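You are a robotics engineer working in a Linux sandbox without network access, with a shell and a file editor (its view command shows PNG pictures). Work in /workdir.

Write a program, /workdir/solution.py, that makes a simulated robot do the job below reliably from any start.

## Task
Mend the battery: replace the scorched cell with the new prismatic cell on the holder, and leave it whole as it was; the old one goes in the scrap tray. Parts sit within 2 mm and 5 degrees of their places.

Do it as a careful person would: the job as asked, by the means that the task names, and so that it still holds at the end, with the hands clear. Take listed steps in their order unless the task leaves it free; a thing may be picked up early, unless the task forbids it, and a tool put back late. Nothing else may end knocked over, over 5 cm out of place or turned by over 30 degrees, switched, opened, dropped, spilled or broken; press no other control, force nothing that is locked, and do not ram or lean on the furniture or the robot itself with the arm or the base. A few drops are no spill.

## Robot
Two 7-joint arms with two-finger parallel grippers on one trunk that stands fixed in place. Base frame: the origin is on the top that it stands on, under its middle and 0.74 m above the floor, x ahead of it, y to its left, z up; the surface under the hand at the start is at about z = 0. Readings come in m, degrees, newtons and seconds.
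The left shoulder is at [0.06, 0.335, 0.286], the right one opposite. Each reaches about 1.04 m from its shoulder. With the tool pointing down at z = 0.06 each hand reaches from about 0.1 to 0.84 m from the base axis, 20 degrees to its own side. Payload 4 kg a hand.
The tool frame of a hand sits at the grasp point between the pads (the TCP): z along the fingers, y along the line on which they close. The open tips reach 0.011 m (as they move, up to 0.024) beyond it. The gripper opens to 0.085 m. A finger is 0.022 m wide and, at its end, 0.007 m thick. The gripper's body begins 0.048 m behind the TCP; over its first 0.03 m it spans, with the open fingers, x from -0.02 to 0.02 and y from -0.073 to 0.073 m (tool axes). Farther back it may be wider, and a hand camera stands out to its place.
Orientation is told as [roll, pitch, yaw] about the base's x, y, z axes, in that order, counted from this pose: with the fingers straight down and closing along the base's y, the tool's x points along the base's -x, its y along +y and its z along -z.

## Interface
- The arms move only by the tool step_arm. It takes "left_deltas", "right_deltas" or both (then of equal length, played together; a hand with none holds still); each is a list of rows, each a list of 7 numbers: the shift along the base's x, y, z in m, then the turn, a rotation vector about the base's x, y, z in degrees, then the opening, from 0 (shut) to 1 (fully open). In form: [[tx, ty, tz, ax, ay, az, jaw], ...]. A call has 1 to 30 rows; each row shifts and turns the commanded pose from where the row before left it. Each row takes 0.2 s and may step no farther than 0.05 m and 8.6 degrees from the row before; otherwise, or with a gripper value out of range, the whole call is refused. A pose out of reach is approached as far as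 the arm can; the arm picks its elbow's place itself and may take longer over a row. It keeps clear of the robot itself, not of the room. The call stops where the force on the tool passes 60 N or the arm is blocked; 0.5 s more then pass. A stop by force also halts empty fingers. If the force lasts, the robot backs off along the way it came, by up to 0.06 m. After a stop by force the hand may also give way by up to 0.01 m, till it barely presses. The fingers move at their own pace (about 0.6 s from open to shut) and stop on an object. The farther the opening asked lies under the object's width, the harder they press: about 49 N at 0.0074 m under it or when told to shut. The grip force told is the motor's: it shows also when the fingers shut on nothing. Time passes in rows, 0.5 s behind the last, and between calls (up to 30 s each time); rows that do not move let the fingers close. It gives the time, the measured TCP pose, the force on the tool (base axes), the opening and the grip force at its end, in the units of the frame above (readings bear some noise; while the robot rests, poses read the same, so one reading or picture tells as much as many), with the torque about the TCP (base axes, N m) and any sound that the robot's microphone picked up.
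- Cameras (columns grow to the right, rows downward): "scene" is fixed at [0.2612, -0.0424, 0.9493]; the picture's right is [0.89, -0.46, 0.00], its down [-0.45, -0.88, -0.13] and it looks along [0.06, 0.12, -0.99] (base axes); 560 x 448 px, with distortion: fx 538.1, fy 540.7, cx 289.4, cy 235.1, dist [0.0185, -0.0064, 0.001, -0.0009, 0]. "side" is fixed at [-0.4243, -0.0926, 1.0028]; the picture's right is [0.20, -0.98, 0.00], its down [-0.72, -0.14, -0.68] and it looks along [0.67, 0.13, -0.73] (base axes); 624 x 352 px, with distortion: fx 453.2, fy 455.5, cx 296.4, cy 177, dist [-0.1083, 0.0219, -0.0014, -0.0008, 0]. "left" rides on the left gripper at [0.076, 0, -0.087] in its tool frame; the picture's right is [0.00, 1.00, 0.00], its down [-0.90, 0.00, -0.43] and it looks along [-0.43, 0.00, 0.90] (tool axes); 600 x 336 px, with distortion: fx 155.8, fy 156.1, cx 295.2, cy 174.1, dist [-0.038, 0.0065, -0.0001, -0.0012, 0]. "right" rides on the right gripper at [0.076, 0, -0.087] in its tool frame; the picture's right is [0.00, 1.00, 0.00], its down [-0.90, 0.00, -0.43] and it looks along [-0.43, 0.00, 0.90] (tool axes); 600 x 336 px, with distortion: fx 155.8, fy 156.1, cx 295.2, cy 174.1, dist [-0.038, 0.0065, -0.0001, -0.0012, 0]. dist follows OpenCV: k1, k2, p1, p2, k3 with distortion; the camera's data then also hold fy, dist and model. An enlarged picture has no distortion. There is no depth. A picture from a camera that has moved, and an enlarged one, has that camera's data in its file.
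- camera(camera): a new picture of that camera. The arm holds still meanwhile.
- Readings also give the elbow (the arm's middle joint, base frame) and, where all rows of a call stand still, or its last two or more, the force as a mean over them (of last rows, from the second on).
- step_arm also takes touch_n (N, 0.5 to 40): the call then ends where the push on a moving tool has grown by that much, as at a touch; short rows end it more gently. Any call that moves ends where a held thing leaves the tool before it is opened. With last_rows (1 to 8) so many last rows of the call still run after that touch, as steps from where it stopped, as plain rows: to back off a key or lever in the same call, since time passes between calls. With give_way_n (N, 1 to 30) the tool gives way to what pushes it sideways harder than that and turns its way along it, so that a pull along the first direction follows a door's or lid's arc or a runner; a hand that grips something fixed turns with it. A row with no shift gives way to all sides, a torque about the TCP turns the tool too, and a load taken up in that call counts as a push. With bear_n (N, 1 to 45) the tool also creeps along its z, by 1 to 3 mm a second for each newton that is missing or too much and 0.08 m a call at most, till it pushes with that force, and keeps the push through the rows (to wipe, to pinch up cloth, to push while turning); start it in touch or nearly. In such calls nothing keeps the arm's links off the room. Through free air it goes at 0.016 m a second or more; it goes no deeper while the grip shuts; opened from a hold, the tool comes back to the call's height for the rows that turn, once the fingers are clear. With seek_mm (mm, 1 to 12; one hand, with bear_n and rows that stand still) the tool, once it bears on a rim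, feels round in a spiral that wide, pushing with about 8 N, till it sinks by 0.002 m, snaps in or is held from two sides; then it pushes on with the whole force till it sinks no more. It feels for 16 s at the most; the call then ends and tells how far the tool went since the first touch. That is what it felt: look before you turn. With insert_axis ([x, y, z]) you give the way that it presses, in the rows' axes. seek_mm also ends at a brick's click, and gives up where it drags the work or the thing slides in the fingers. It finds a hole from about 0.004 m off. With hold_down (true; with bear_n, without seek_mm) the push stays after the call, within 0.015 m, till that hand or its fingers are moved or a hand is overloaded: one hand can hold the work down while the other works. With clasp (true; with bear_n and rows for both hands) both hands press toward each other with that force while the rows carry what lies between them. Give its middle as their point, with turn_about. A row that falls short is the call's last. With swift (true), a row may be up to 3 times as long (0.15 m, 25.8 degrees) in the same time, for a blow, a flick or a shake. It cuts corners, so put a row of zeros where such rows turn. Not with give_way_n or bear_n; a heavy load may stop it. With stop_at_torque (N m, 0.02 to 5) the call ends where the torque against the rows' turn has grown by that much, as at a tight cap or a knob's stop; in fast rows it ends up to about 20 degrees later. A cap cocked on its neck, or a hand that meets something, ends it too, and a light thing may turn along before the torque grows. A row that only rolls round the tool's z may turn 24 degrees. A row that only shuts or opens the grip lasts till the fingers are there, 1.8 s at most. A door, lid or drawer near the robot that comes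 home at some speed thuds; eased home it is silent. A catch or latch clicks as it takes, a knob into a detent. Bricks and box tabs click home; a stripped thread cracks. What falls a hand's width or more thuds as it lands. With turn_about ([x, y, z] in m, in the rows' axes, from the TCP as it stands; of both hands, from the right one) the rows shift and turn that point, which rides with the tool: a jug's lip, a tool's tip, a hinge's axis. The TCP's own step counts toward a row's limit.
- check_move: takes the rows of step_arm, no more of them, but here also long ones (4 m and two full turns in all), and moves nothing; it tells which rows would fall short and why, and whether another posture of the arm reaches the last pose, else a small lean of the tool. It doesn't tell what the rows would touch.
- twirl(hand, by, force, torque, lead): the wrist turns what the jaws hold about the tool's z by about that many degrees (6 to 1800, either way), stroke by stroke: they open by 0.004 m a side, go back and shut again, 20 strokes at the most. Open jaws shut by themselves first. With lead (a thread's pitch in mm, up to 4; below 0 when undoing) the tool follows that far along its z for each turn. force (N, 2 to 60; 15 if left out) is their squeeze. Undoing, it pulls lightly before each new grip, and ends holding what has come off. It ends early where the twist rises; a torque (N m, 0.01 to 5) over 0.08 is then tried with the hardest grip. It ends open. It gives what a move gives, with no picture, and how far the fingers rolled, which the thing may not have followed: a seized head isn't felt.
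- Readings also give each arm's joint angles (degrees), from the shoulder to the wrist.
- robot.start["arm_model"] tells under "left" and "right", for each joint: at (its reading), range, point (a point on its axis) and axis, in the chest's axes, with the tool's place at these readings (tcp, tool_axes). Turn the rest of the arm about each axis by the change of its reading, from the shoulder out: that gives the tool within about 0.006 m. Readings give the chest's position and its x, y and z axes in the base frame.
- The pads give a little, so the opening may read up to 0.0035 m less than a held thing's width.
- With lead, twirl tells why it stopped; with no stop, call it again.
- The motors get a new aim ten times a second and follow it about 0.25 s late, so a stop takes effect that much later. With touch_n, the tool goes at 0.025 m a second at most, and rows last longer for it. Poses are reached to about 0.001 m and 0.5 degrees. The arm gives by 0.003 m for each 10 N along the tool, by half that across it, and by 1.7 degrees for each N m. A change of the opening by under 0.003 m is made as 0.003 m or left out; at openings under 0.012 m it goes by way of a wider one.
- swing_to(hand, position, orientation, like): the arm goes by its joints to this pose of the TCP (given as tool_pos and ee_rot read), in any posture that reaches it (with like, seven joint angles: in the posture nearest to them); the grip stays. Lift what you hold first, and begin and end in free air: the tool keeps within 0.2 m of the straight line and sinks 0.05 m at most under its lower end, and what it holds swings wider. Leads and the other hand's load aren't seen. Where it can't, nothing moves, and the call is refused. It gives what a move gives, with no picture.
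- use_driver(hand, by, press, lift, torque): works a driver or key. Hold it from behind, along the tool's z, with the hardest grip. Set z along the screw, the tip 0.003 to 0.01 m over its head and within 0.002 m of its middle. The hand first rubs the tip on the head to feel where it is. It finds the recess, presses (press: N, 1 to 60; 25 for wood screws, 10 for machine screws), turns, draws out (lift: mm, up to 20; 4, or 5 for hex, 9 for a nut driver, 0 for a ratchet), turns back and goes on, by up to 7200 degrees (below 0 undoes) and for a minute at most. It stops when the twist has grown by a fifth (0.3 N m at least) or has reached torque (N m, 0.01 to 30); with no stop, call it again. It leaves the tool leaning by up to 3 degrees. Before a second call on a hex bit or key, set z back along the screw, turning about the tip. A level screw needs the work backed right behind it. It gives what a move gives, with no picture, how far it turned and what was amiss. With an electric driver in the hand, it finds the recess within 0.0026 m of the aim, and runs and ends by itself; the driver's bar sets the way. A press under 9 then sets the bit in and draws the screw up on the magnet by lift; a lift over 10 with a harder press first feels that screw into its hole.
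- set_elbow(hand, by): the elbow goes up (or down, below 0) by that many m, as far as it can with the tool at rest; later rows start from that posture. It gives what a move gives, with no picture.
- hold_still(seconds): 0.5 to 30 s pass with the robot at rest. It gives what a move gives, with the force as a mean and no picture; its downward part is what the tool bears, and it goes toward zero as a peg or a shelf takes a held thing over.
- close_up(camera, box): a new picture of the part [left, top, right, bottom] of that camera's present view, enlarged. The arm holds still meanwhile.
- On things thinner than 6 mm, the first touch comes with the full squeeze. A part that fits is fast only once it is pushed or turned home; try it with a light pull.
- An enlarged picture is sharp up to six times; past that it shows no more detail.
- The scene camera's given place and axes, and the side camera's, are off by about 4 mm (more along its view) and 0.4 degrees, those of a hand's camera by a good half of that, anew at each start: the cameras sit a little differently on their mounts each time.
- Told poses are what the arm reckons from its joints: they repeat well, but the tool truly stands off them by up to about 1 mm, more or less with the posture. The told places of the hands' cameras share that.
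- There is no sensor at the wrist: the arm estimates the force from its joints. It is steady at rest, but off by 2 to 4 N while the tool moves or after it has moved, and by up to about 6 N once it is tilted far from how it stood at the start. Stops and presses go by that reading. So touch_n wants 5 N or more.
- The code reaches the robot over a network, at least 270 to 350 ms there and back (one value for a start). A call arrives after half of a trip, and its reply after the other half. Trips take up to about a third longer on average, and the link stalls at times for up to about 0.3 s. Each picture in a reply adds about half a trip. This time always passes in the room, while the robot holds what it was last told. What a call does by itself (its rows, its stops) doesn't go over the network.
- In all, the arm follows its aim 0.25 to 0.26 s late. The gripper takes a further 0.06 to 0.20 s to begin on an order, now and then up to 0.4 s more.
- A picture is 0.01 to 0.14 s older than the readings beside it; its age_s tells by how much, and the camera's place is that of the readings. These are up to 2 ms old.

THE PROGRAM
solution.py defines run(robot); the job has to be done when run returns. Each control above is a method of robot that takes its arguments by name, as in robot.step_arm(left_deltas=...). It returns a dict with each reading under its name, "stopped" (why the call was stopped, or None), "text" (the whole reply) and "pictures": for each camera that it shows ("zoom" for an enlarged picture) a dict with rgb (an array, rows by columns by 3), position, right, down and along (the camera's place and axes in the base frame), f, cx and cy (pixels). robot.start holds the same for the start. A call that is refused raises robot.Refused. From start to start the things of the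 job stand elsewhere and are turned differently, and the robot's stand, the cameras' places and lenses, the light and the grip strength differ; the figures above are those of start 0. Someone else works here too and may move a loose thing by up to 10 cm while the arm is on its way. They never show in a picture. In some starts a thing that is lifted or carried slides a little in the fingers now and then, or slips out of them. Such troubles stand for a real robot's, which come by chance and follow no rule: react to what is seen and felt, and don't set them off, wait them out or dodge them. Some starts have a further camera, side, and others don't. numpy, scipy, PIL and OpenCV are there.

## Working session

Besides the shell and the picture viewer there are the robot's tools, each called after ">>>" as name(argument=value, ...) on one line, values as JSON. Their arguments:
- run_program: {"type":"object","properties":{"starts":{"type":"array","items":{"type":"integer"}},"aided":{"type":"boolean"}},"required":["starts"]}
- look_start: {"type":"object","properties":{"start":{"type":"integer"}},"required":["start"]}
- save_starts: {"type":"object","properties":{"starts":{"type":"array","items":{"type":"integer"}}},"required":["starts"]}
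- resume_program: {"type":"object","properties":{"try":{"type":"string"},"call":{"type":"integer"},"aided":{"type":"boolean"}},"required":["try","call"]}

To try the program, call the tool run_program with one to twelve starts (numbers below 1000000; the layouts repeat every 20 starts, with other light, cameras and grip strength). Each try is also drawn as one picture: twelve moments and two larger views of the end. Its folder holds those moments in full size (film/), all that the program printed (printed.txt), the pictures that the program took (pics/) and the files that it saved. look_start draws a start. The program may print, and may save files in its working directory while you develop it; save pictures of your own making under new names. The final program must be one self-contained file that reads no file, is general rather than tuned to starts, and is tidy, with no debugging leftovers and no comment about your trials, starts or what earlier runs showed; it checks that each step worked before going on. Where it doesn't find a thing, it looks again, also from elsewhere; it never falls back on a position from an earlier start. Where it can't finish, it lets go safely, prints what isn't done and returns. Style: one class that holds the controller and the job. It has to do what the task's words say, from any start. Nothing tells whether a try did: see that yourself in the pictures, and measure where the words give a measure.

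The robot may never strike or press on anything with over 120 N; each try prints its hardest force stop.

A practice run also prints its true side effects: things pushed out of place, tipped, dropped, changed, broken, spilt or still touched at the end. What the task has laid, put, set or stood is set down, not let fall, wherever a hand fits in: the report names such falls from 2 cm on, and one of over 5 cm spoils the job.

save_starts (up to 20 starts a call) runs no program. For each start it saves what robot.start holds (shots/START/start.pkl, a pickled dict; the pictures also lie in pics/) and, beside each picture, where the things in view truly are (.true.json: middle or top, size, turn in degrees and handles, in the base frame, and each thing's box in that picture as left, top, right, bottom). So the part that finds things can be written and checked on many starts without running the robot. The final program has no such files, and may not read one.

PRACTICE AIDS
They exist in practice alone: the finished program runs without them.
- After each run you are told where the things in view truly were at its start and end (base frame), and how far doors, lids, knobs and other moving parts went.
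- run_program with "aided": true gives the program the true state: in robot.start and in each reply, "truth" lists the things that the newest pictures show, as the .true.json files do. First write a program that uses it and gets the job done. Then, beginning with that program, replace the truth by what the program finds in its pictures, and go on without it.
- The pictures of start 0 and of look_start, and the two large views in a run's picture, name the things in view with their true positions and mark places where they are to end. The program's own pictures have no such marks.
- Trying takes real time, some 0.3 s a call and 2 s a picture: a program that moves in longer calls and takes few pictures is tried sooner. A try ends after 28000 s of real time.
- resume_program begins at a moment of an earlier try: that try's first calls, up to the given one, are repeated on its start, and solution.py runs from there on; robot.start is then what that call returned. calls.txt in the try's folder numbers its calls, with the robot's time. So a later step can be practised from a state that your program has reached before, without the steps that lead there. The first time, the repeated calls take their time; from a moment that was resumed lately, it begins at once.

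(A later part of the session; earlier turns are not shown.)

>>> run_program(starts=[48,49,50,51,52,53])

```text
start 48: the program ran to its end; ended at 508 s after 288 calls; force stops 0; side effects: none; picture: runs/031_start48/film.png
truly, at the start (base frame, m): battery case middle [0.328, -0.199, 0.031], turned -101.0 degrees; prismatic cell middle [0.141, -0.175, 0.044], turned -45.0 degrees; battery case lid middle [0.328, -0.199, 0.087], turned -101.0 degrees; scrap tray top [0.3, 0.12, 0.004], turned -90.0 degrees; leaflet middle [0.505, -0.279, 0.133], turned -88.0 degrees; holder middle [0.28, -0.37, 0.011], turned -90.0 degrees; seal bin middle [0.61, -0.68, 0.025], turned -90.0 degrees; scrap tray middle [0.3, 0.12, 0.015], turned -90.0 degrees
truly, at the end (base frame, m): battery case middle [0.331, -0.204, 0.031], turned -101.0 degrees; prismatic cell middle [0.328, -0.218, 0.048], turned -101.0 degrees; battery case lid middle [0.331, -0.204, 0.087], turned -101.0 degrees; scorched cell middle [0.301, 0.122, 0.048], turned -90.0 degrees; scrap tray top [0.3, 0.12, 0.004], turned -90.0 degrees; leaflet middle [0.505, -0.279, 0.133], turned -88.0 degrees; holder middle [0.28, -0.37, 0.011], turned -90.0 degrees; scrap tray middle [0.3, 0.12, 0.015], turned -90.0 degrees
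The battery is mended.

start 49: the program ran to its end; ended at 1004 s after 461 calls; force stops 0; side effects: none; picture: runs/031_start49/film.png
truly, at the start (base frame, m): battery case middle [0.229, -0.061, 0.031], turned -97.0 degrees; prismatic cell middle [0.232, -0.213, 0.044], turned -37.0 degrees; battery case lid middle [0.229, -0.061, 0.087], turned -97.0 degrees; scrap tray top [0.3, 0.12, 0.004], turned -90.0 degrees; leaflet middle [0.53, -0.248, 0.133], turned -89.0 degrees; holder middle [0.28, -0.37, 0.011], turned -90.0 degrees; scrap tray middle [0.3, 0.12, 0.015], turned -90.0 degrees
truly, at the end (base frame, m): battery case middle [0.231, -0.044, 0.031], turned -120.0 degrees; prismatic cell middle [0.253, -0.008, 0.048], turned -120.0 degrees; prismatic cell middle [0.239, -0.032, 0.048], turned 60.0 degrees; prismatic cell middle [0.225, -0.056, 0.048], turned -120.0 degrees; prismatic cell middle [0.211, -0.08, 0.048], turned 60.0 degrees; contact bridge middle [0.231, -0.044, 0.095], turned -120.0 degrees; battery case lid middle [0.231, -0.044, 0.087], turned -120.0 degrees; scorched cell middle [0.302, 0.12, 0.048], turned 137.0 degrees; scrap tray top [0.3, 0.12, 0.004], turned -90.0 degrees; holder middle [0.28, -0.37, 0.011], turned -90.0 degrees; leaflet middle [0.535, -0.25, 0.133], turned -90.0 degrees; scrap tray middle [0.3, 0.12, 0.015], turned -90.0 degrees; tag bin middle [0.61, 0.38, 0.025], turned -90.0 degrees
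Setback: there was no room to hold the case
Setback: the new cell slipped out of the right hand
Setback: no hand could get at the new cell where it lay
Setback: the new cell slipped out of the left hand
Setback: swing_to was refused: it found no way there; nothing moved
The battery is mended.

start 50: the program ran to its end; ended at 525 s after 287 calls; force stops 0; side effects: none; picture: runs/031_start50/film.png
truly, at the start (base frame, m): battery case middle [0.365, -0.1, 0.031], turned 24.0 degrees; prismatic cell middle [0.637, 0.092, 0.044], turned -158.0 degrees; battery case lid middle [0.365, -0.1, 0.087], turned 24.0 degrees; scrap tray top [0.337, 0.088, 0.004], turned -16.0 degrees; scrap tray middle [0.337, 0.088, 0.015], turned -16.0 degrees; holder middle [0.588, 0.05, 0.011], turned 1.0 degrees; leaflet middle [0.404, 0.333, 0.133], turned -14.0 degrees
truly, at the end (base frame, m): battery case middle [0.366, -0.103, 0.031], turned 23.0 degrees; prismatic cell middle [0.328, -0.12, 0.048], turned 23.0 degrees; prismatic cell middle [0.353, -0.109, 0.048], turned -157.0 degrees; prismatic cell middle [0.379, -0.098, 0.048], turned 23.0 degrees; prismatic cell middle [0.405, -0.087, 0.048], turned -157.0 degrees; contact bridge middle [0.366, -0.103, 0.095], turned 23.0 degrees; battery case lid middle [0.366, -0.103, 0.087], turned 23.0 degrees; scorched cell middle [0.338, 0.089, 0.048], turned -149.0 degrees; scrap tray top [0.337, 0.088, 0.004], turned -16.0 degrees; leaflet middle [0.404, 0.333, 0.133], turned -14.0 degrees; holder middle [0.588, 0.05, 0.011], turned 1.0 degrees; scrap tray middle [0.337, 0.088, 0.015], turned -16.0 degrees
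Setback: the lid is not where it was
The battery is mended.

start 51: the program ran to its end; ended at 538 s after 297 calls; force stops 0; side effects: none; picture: runs/031_start51/film.png
truly, at the start (base frame, m): battery case middle [0.426, -0.108, 0.031], turned 22.0 degrees; prismatic cell middle [0.388, -0.235, 0.044], turned -72.0 degrees; battery case lid middle [0.426, -0.108, 0.087], turned 22.0 degrees; scrap tray top [0.198, 0.085, 0.004], turned -45.0 degrees; leaflet middle [0.572, 0.041, 0.133], turned -38.0 degrees; holder middle [0.53, -0.276, 0.011], turned -45.0 degrees; scrap tray middle [0.198, 0.085, 0.015], turned -45.0 degrees; copper shunt middle [0.442, -0.703, 0.01], turned -48.0 degrees
truly, at the end (base frame, m): battery case middle [0.428, -0.109, 0.031], turned 24.0 degrees; prismatic cell middle [0.441, -0.104, 0.048], turned 24.0 degrees; battery case lid middle [0.428, -0.109, 0.087], turned 24.0 degrees; scorched cell middle [0.2, 0.087, 0.048], turned -1.0 degrees; scrap tray top [0.198, 0.085, 0.004], turned -45.0 degrees; holder middle [0.53, -0.276, 0.011], turned -45.0 degrees
The battery is mended.

start 52: the program ran to its end; ended at 504 s after 280 calls; force stops 0; side effects: none; picture: runs/031_start52/film.png
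truly, at the start (base frame, m): battery case middle [0.347, -0.019, 0.031], turned -86.0 degrees; prismatic cell middle [0.246, -0.112, 0.044], turned 140.0 degrees; battery case lid middle [0.347, -0.019, 0.087], turned -86.0 degrees; scrap tray top [0.161, 0.052, 0.004], turned -32.0 degrees; leaflet middle [0.556, 0.081, 0.133], turned -42.0 degrees; holder middle [0.46, -0.134, 0.011], turned -45.0 degrees; scrap tray middle [0.161, 0.052, 0.015], turned -32.0 degrees
truly, at the end (base frame, m): battery case middle [0.349, -0.016, 0.031], turned -86.0 degrees; prismatic cell middle [0.35, -0.03, 0.048], turned -86.0 degrees; battery case lid middle [0.349, -0.016, 0.087], turned -86.0 degrees; scorched cell middle [0.16, 0.051, 0.048], turned 58.0 degrees; scrap tray top [0.161, 0.052, 0.004], turned -32.0 degrees; holder middle [0.46, -0.134, 0.011], turned -45.0 degrees; copper shunt middle [0.371, -0.562, 0.01], turned -48.0 degrees
The battery is mended.

start 53: the program ran to its end; ended at 490 s after 273 calls; force stops 0; side effects: none; picture: runs/031_start53/film.png
truly, at the start (base frame, m): battery case middle [0.26, -0.138, 0.031], turned -128.0 degrees; prismatic cell middle [-0.002, -0.136, 0.044], turned 138.0 degrees; battery case lid middle [0.26, -0.138, 0.087], turned -128.0 degrees; scrap tray top [0.337, 0.067, 0.004], turned -124.0 degrees; leaflet middle [0.528, -0.139, 0.133], turned -144.0 degrees; scrap tray middle [0.337, 0.067, 0.015], turned -124.0 degrees
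truly, at the end (base frame, m): battery case middle [0.261, -0.143, 0.031], turned -128.0 degrees; prismatic cell middle [0.252, -0.154, 0.048], turned -128.0 degrees; battery case lid middle [0.261, -0.143, 0.087], turned -128.0 degrees; scorched cell middle [0.339, 0.066, 0.048], turned -81.0 degrees; scrap tray top [0.338, 0.068, 0.004], turned -124.0 degrees; leaflet middle [0.528, -0.139, 0.133], turned -144.0 degrees; scrap tray middle [0.338, 0.068, 0.015], turned -124.0 degrees
The battery is mended.
```

View /workdir/runs/031_start49/film.png

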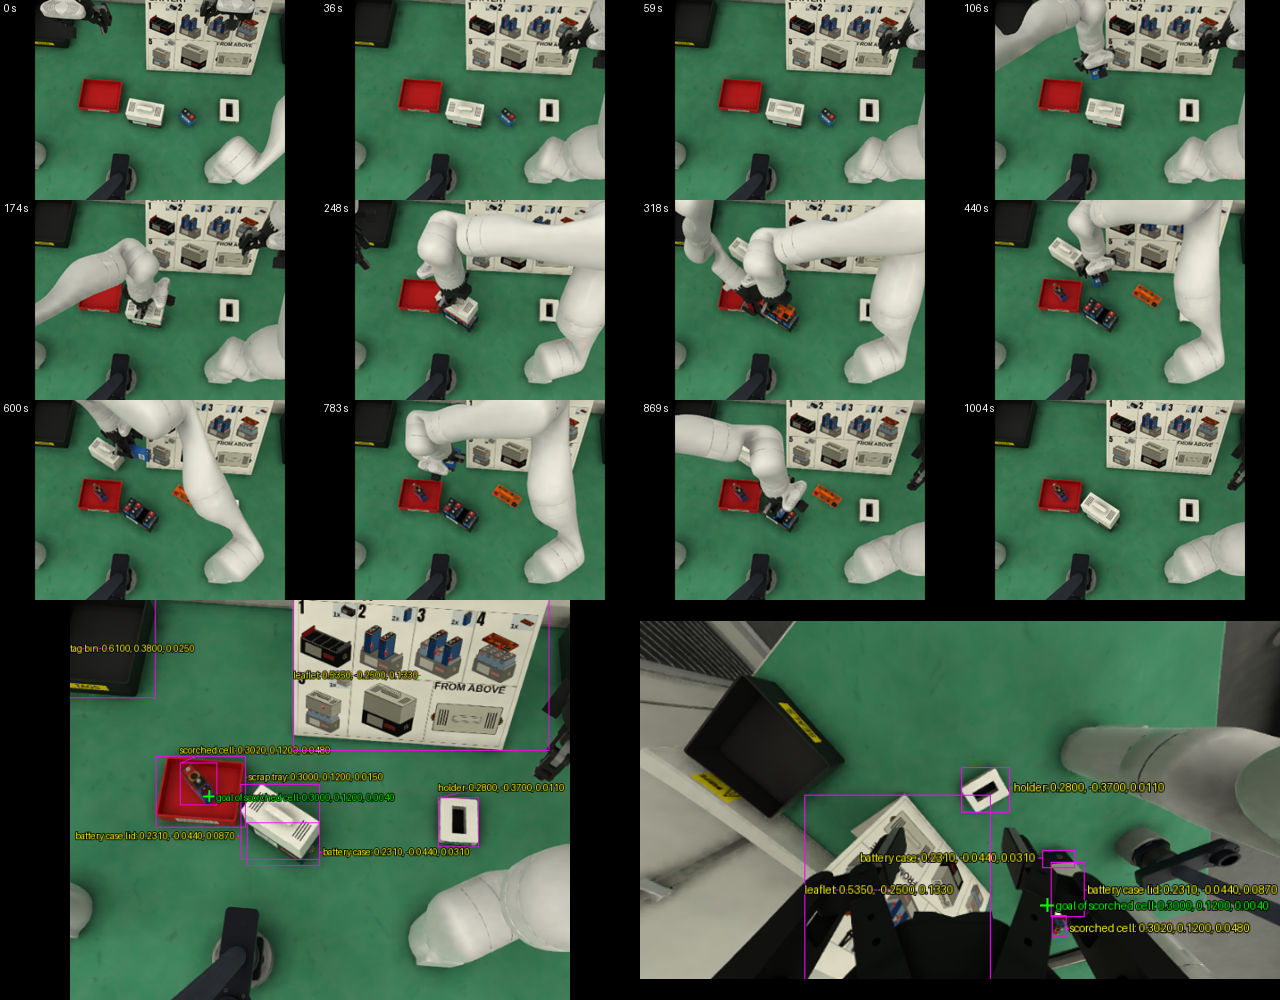

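View /workdir/runs/031_start48/film.png

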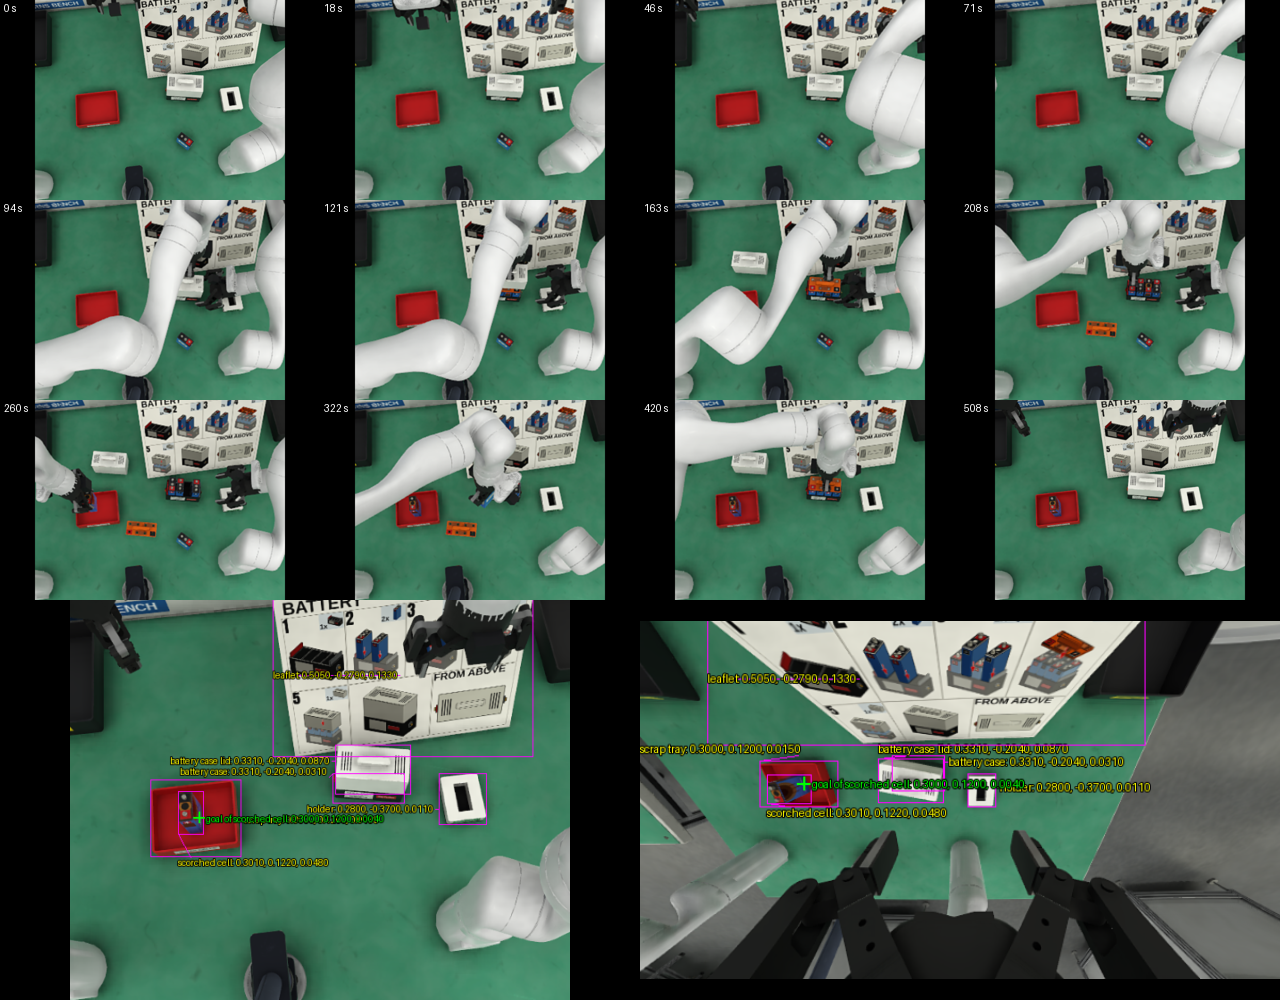

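>>> run_program(starts=[54,55,56,57,58,59])

```text
start 54: the program ran to its end; ended at 820 s after 395 calls; force stops 0; side effects: none; picture: runs/032_start54/film.png
truly, at the start (base frame, m): battery case middle [0.241, 0.092, 0.031], turned 154.0 degrees; prismatic cell middle [0.096, 0.013, 0.044], turned 142.0 degrees; battery case lid middle [0.241, 0.092, 0.087], turned 154.0 degrees; scrap tray top [0.509, 0.156, 0.004], turned -135.0 degrees; leaflet middle [0.585, -0.142, 0.133], turned -136.0 degrees; scrap tray middle [0.509, 0.156, 0.015], turned -135.0 degrees; holder middle [0.148, -0.177, 0.011], turned -135.0 degrees
truly, at the end (base frame, m): battery case middle [0.242, 0.096, 0.031], turned 153.0 degrees; prismatic cell middle [0.28, 0.077, 0.048], turned 153.0 degrees; prismatic cell middle [0.255, 0.09, 0.048], turned -27.0 degrees; prismatic cell middle [0.23, 0.103, 0.048], turned 153.0 degrees; prismatic cell middle [0.205, 0.115, 0.048], turned -27.0 degrees; contact bridge middle [0.242, 0.096, 0.095], turned 153.0 degrees; battery case lid middle [0.242, 0.096, 0.087], turned 153.0 degrees; scorched cell middle [0.512, 0.156, 0.048], turned -92.0 degrees; leaflet middle [0.585, -0.142, 0.133], turned -136.0 degrees; holder middle [0.148, -0.177, 0.011], turned -135.0 degrees
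Setback: the lid slipped out of the left hand
Setback: the left arm finds no free way
Setback: the new cell slipped out of the right hand
Setback: the bridge is not where it was
The battery is mended.

start 55: the program ran to its end; ended at 1146 s after 599 calls; force stops 0; side effects: none; picture: runs/032_start55/film.png
truly, at the start (base frame, m): battery case middle [0.242, -0.14, 0.031], turned -76.0 degrees; prismatic cell middle [0.141, -0.09, 0.044], turned -101.0 degrees; battery case lid middle [0.242, -0.14, 0.087], turned -76.0 degrees; scrap tray top [0.25, 0.17, 0.004], turned -90.0 degrees; leaflet middle [0.508, -0.111, 0.133], turned -74.0 degrees; seal bin middle [0.56, -0.63, 0.025], turned -90.0 degrees; holder middle [0.23, -0.32, 0.011], turned -90.0 degrees; scrap tray middle [0.25, 0.17, 0.015], turned -90.0 degrees
truly, at the end (base frame, m): battery case middle [0.251, -0.141, 0.031], turned -79.0 degrees; prismatic cell middle [0.243, -0.1, 0.048], turned -79.0 degrees; prismatic cell middle [0.248, -0.128, 0.048], turned 101.0 degrees; prismatic cell middle [0.253, -0.155, 0.048], turned -79.0 degrees; prismatic cell middle [0.259, -0.182, 0.048], turned 101.0 degrees; contact bridge middle [0.251, -0.141, 0.095], turned -79.0 degrees; battery case lid middle [0.446, 0.264, 0.03], turned -29.0 degrees; scorched cell middle [0.251, 0.171, 0.048], turned 90.0 degrees; scrap tray top [0.25, 0.17, 0.004], turned -90.0 degrees; leaflet middle [0.508, -0.111, 0.133], turned -74.0 degrees; holder middle [0.23, -0.32, 0.011], turned -90.0 degrees; scrap tray middle [0.25, 0.17, 0.015], turned -90.0 degrees; tag bin middle [0.56, 0.43, 0.025], turned -90.0 degrees
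Setback: the new cell slipped out of the left hand
Setback: the new cell is not where it was
Setback: the lid slipped out of the left hand
Setback: the left hand did not get hold of the lid
Setback: the left hand did not get hold of the lid
Setback: the left hand did not get hold of the lid
Setback: the left hand did not get hold of the lid
Setback: the left hand did not get hold of the lid
Setback: the left hand did not get hold of the lid
Setback: the left hand did not get hold of the lid
Setback: the left hand did not get hold of the lid
Setback: the left hand did not get hold of the lid
Setback: the left hand did not get hold of the lid
Setback: the left hand did not get hold of the lid
Setback: the left hand did not get hold of the lid
Setback: the left hand did not get hold of the lid
Setback: the left hand did not get hold of the lid
Setback: the left hand did not get hold of the lid
Setback: the left hand did not get hold of the lid
Setback: the left hand did not get hold of the lid
Setback: the left hand did not get hold of the lid
Setback: the left hand did not get hold of the lid
Not done: put the lid back

start 56: the program ran to its end; ended at 569 s after 298 calls; force stops 0; side effects: none; picture: runs/032_start56/film.png
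truly, at the start (base frame, m): battery case middle [0.301, 0.081, 0.031], turned -117.0 degrees; prismatic cell middle [0.116, -0.255, 0.044], turned -90.0 degrees; battery case lid middle [0.301, 0.081, 0.087], turned -117.0 degrees; scrap tray top [0.3, 0.27, 0.004], turned -90.0 degrees; leaflet middle [0.526, -0.103, 0.133], turned -80.0 degrees; scrap tray middle [0.3, 0.27, 0.015], turned -90.0 degrees; holder middle [0.28, -0.22, 0.011], turned -90.0 degrees; tag bin middle [0.61, 0.53, 0.025], turned -90.0 degrees
truly, at the end (base frame, m): battery case middle [0.301, 0.08, 0.031], turned -116.0 degrees; prismatic cell middle [0.32, 0.118, 0.048], turned -116.0 degrees; prismatic cell middle [0.307, 0.093, 0.048], turned 64.0 degrees; prismatic cell middle [0.296, 0.067, 0.048], turned -116.0 degrees; prismatic cell middle [0.283, 0.042, 0.048], turned 64.0 degrees; contact bridge middle [0.301, 0.08, 0.095], turned -116.0 degrees; battery case lid middle [0.301, 0.08, 0.087], turned -116.0 degrees; scorched cell middle [0.302, 0.27, 0.048], turned -90.0 degrees; scrap tray top [0.3, 0.271, 0.004], turned -90.0 degrees; scrap tray middle [0.3, 0.271, 0.015], turned -90.0 degrees; holder middle [0.28, -0.22, 0.011], turned -90.0 degrees; leaflet middle [0.526, -0.103, 0.133], turned -80.0 degrees; tag bin middle [0.61, 0.53, 0.025], turned -90.0 degrees
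Setback: the bridge is not where it was
The battery is mended.

start 57: the program ran to its end; ended at 586 s after 309 calls; force stops 0; side effects: none; picture: runs/032_start57/film.png
truly, at the start (base frame, m): battery case middle [0.231, -0.146, 0.031], turned -136.0 degrees; prismatic cell middle [0.38, -0.299, 0.044], turned 13.0 degrees; battery case lid middle [0.231, -0.146, 0.087], turned -136.0 degrees; scrap tray top [0.3, 0.12, 0.004], turned -90.0 degrees; leaflet middle [0.539, -0.041, 0.133], turned -90.0 degrees; holder middle [0.28, -0.37, 0.011], turned -90.0 degrees; seal bin middle [0.61, -0.68, 0.025], turned -90.0 degrees; scrap tray middle [0.3, 0.12, 0.015], turned -90.0 degrees
truly, at the end (base frame, m): battery case middle [0.234, -0.148, 0.031], turned -114.0 degrees; prismatic cell middle [0.228, -0.161, 0.048], turned -114.0 degrees; battery case lid middle [0.234, -0.148, 0.087], turned -114.0 degrees; scorched cell middle [0.3, 0.12, 0.048], turned -45.0 degrees; scrap tray top [0.3, 0.12, 0.004], turned -90.0 degrees; scrap tray middle [0.3, 0.12, 0.015], turned -90.0 degrees; tag bin middle [0.61, 0.38, 0.025], turned -90.0 degrees
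Setback: there was no room to hold the case
The battery is mended.

start 58: the program ran to its end; ended at 549 s after 308 calls; force stops 0; side effects: none; picture: runs/032_start58/film.png
truly, at the start (base frame, m): battery case middle [0.255, -0.185, 0.031], turned -16.0 degrees; prismatic cell middle [0.059, -0.174, 0.044], turned 97.0 degrees; battery case lid middle [0.255, -0.185, 0.087], turned -16.0 degrees; scrap tray top [0.25, 0.12, 0.004], turned -90.0 degrees; leaflet middle [0.508, -0.065, 0.133], turned -104.0 degrees; seal bin middle [0.56, -0.68, 0.025], turned -90.0 degrees; scrap tray middle [0.25, 0.12, 0.015], turned -90.0 degrees
truly, at the end (base frame, m): battery case middle [0.258, -0.187, 0.031], turned -15.0 degrees; prismatic cell middle [0.271, -0.19, 0.048], turned -15.0 degrees; battery case lid middle [0.258, -0.187, 0.087], turned -15.0 degrees; scorched cell middle [0.254, 0.121, 0.048], turned -45.0 degrees; scrap tray top [0.25, 0.121, 0.004], turned -90.0 degrees; tag bin middle [0.56, 0.38, 0.025], turned -90.0 degrees; scrap tray middle [0.25, 0.121, 0.015], turned -90.0 degrees
The battery is mended.

start 59: the program ran to its end; ended at 481 s after 263 calls; force stops 0; side effects: none; picture: runs/032_start59/film.png
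truly, at the start (base frame, m): battery case middle [0.25, 0.073, 0.031], turned -127.0 degrees; prismatic cell middle [0.223, -0.083, 0.044], turned -92.0 degrees; battery case lid middle [0.25, 0.073, 0.087], turned -127.0 degrees; scrap tray top [0.391, -0.002, 0.004], turned 21.0 degrees; leaflet middle [0.55, -0.2, 0.133], turned -120.0 degrees; scrap tray middle [0.391, -0.002, 0.015], turned 21.0 degrees; holder middle [0.148, -0.177, 0.011], turned -135.0 degrees
truly, at the end (base frame, m): battery case middle [0.252, 0.07, 0.031], turned -128.0 degrees; contact bridge middle [0.252, 0.07, 0.095], turned -128.0 degrees; battery case lid middle [0.252, 0.07, 0.087], turned -128.0 degrees; scorched cell middle [0.394, -0.001, 0.048], turned -158.0 degrees; scrap tray top [0.391, -0.002, 0.004], turned 21.0 degrees
Setback: the lid is not where it was
The battery is mended.
```

View /workdir/runs/032_start55/film.png

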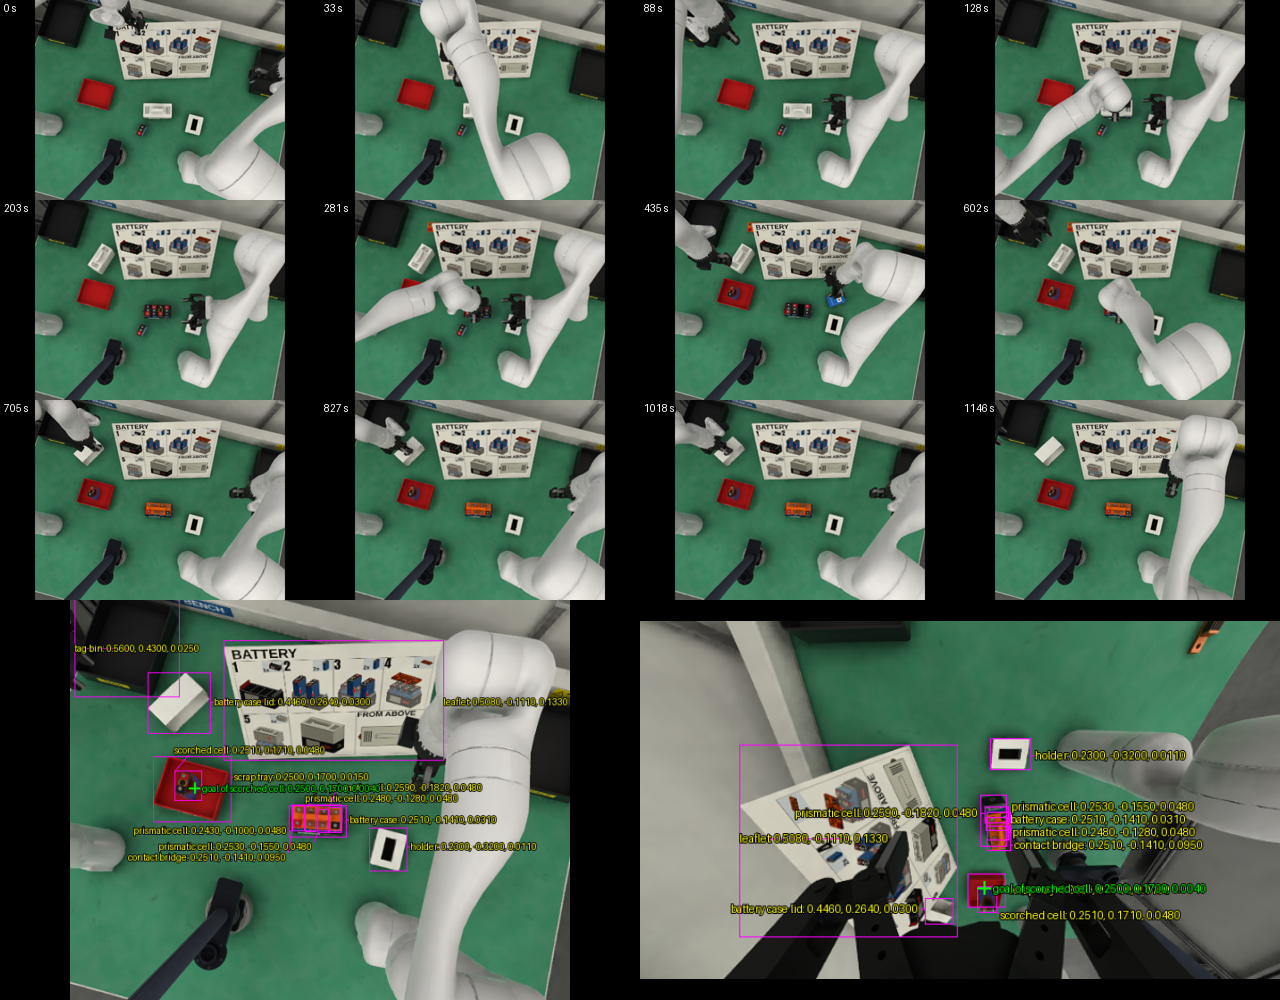

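```bash
cd /workdir; ls runs/032_start55; tail -130 runs/032_start55/calls.txt | head -70 | cut -c1-200; ls runs/032_start55/pics | tail -30
```

```text
calls.txt
film
film.png
pics
printed.txt
solution.py
470 922.2 s step_arm
471 923.5 s step_arm
472 924.9 s step_arm
473 926.6 s step_arm
474 928.3 s step_arm
475 930.7 s step_arm
476 932.5 s step_arm
477 935.2 s step_arm
478 937.1 s step_arm
479 937.6 s close_up
480 939.3 s step_arm
481 941.6 s step_arm
482 942.9 s step_arm
483 944.3 s step_arm
484 946.0 s step_arm
485 947.8 s step_arm
486 950.1 s step_arm
487 951.8 s step_arm
488 953.7 s swing_to
489 955.5 s swing_to
490 956.8 s step_arm
491 958.5 s step_arm
492 958.9 s close_up
493 960.4 s step_arm
494 962.7 s step_arm
495 964.0 s step_arm
496 965.2 s step_arm
497 966.5 s step_arm
498 968.1 s step_arm
499 969.8 s step_arm
500 972.2 s step_arm
501 973.6 s step_arm
502 975.5 s step_arm
503 977.2 s step_arm
504 977.6 s close_up
505 979.2 s step_arm
506 981.4 s step_arm
507 982.8 s step_arm
508 984.4 s step_arm
509 986.1 s step_arm
510 988.4 s step_arm
511 989.8 s step_arm
512 991.7 s step_arm
513 993.7 s step_arm
514 994.2 s close_up
515 995.7 s step_arm
516 998.0 s step_arm
517 999.3 s step_arm
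518 1000.6 s step_arm
519 1002.0 s step_arm
520 1003.7 s step_arm
521 1005.4 s step_arm
522 1007.6 s step_arm
523 1009.7 s step_arm
524 1012.0 s step_arm
525 1013.7 s step_arm
526 1014.1 s close_up
527 1015.9 s step_arm
528 1018.2 s step_arm
529 1019.4 s step_arm
530 1021.1 s step_arm
531 1022.8 s step_arm
532 1025.2 s step_arm
533 1027.1 s step_arm
534 1030.2 s step_arm
535 1031.9 s step_arm
536 1032.3 s close_up
537 1033.8 s step_arm
538 1036.1 s step_arm
539 1037.4 s step_arm
465_zoom.json
465_zoom.png
478_zoom.json
478_zoom.png
490_zoom.json
490_zoom.png
504_zoom.json
504_zoom.png
519_zoom.json
519_zoom.png
531_zoom.json
531_zoom.png
544_zoom.json
544_zoom.png
557_zoom.json
557_zoom.png
567_zoom.json
567_zoom.png
579_zoom.json
579_zoom.png
590_zoom.json
590_zoom.png
604_zoom.json
604_zoom.png
617_zoom.json
617_zoom.png
632_zoom.json
632_zoom.png
644_zoom.json
644_zoom.png
```

```bash
cd /workdir && ls runs/032_start55/pics/*.png | tail -40 | xargs -n1 basename | tr '\n' ' '; ls runs/032_start55/film; sed -n 345,420p runs/032_start55/calls.txt | tr '\n' ';'
```

```text
302_zoom.png 308_zoom.png 313_zoom.png 316_zoom.png 317_zoom.png 323_zoom.png 334_zoom.png 342_zoom.png 349_zoom.png 359_zoom.png 360_zoom.png 364_zoom.png 387_zoom.png 391_zoom.png 398_zoom.png 402_scene.png 403_right.png 404_left.png 405_side.png 408_zoom.png 410_zoom.png 414_zoom.png 427_zoom.png 440_zoom.png 454_zoom.png 465_zoom.png 478_zoom.png 490_zoom.png 504_zoom.png 519_zoom.png 531_zoom.png 544_zoom.png 557_zoom.png 567_zoom.png 579_zoom.png 590_zoom.png 604_zoom.png 617_zoom.png 632_zoom.png 644_zoom.png 00_0s.png
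01_33s.png
02_88s.png
03_128s.png
04_203s.png
05_281s.png
06_435s.png
07_602s.png
08_705s.png
09_827s.png
10_1018s.png
11_1146s.png
345 691.6 s close_up;346 693.3 s step_arm;347 695.4 s step_arm;348 696.7 s step_arm;349 698.0 s step_arm;350 699.2 s step_arm;351 700.9 s step_arm;352 701.3 s close_up;353 703.6 s step_arm;354 705.0 s step_arm;355 705.4 s camera;356 706.0 s camera;357 706.5 s camera;358 707.1 s camera;359 712.0 s step_arm;360 713.7 s step_arm;361 714.1 s close_up;362 719.6 s step_arm;363 720.0 s close_up;364 726.9 s step_arm;365 732.0 s step_arm;366 733.9 s step_arm;367 734.3 s close_up;368 735.8 s step_arm;369 737.9 s step_arm;370 739.1 s step_arm;371 740.4 s step_arm;372 741.8 s step_arm;373 743.5 s step_arm;374 745.2 s step_arm;375 747.5 s step_arm;376 749.2 s step_arm;377 751.5 s step_arm;378 753.4 s step_arm;379 753.7 s close_up;380 755.3 s step_arm;381 757.5 s step_arm;382 758.8 s step_arm;383 760.1 s step_arm;384 761.8 s step_arm;385 763.6 s step_arm;386 765.7 s step_arm;387 767.1 s step_arm;388 768.9 s swing_to;389 770.7 s swing_to;390 772.0 s step_arm;391 773.7 s step_arm;392 774.1 s close_up;393 775.6 s step_arm;394 777.9 s step_arm;395 779.2 s step_arm;396 780.5 s step_arm;397 781.9 s step_arm;398 783.6 s step_arm;399 785.4 s step_arm;400 787.7 s step_arm;401 789.1 s step_arm;402 796.1 s step_arm;403 797.4 s step_arm;404 799.2 s step_arm;405 799.7 s close_up;406 801.4 s step_arm;407 803.6 s step_arm;408 804.9 s step_arm;409 806.2 s step_arm;410 808.0 s step_arm;411 809.6 s step_arm;412 811.8 s step_arm;413 813.6 s step_arm;414 820.5 s step_arm;415 822.2 s step_arm;416 822.6 s close_up;417 824.3 s step_arm;418 826.5 s step_arm;419 827.8 s step_arm;420 829.1 s step_arm;
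```

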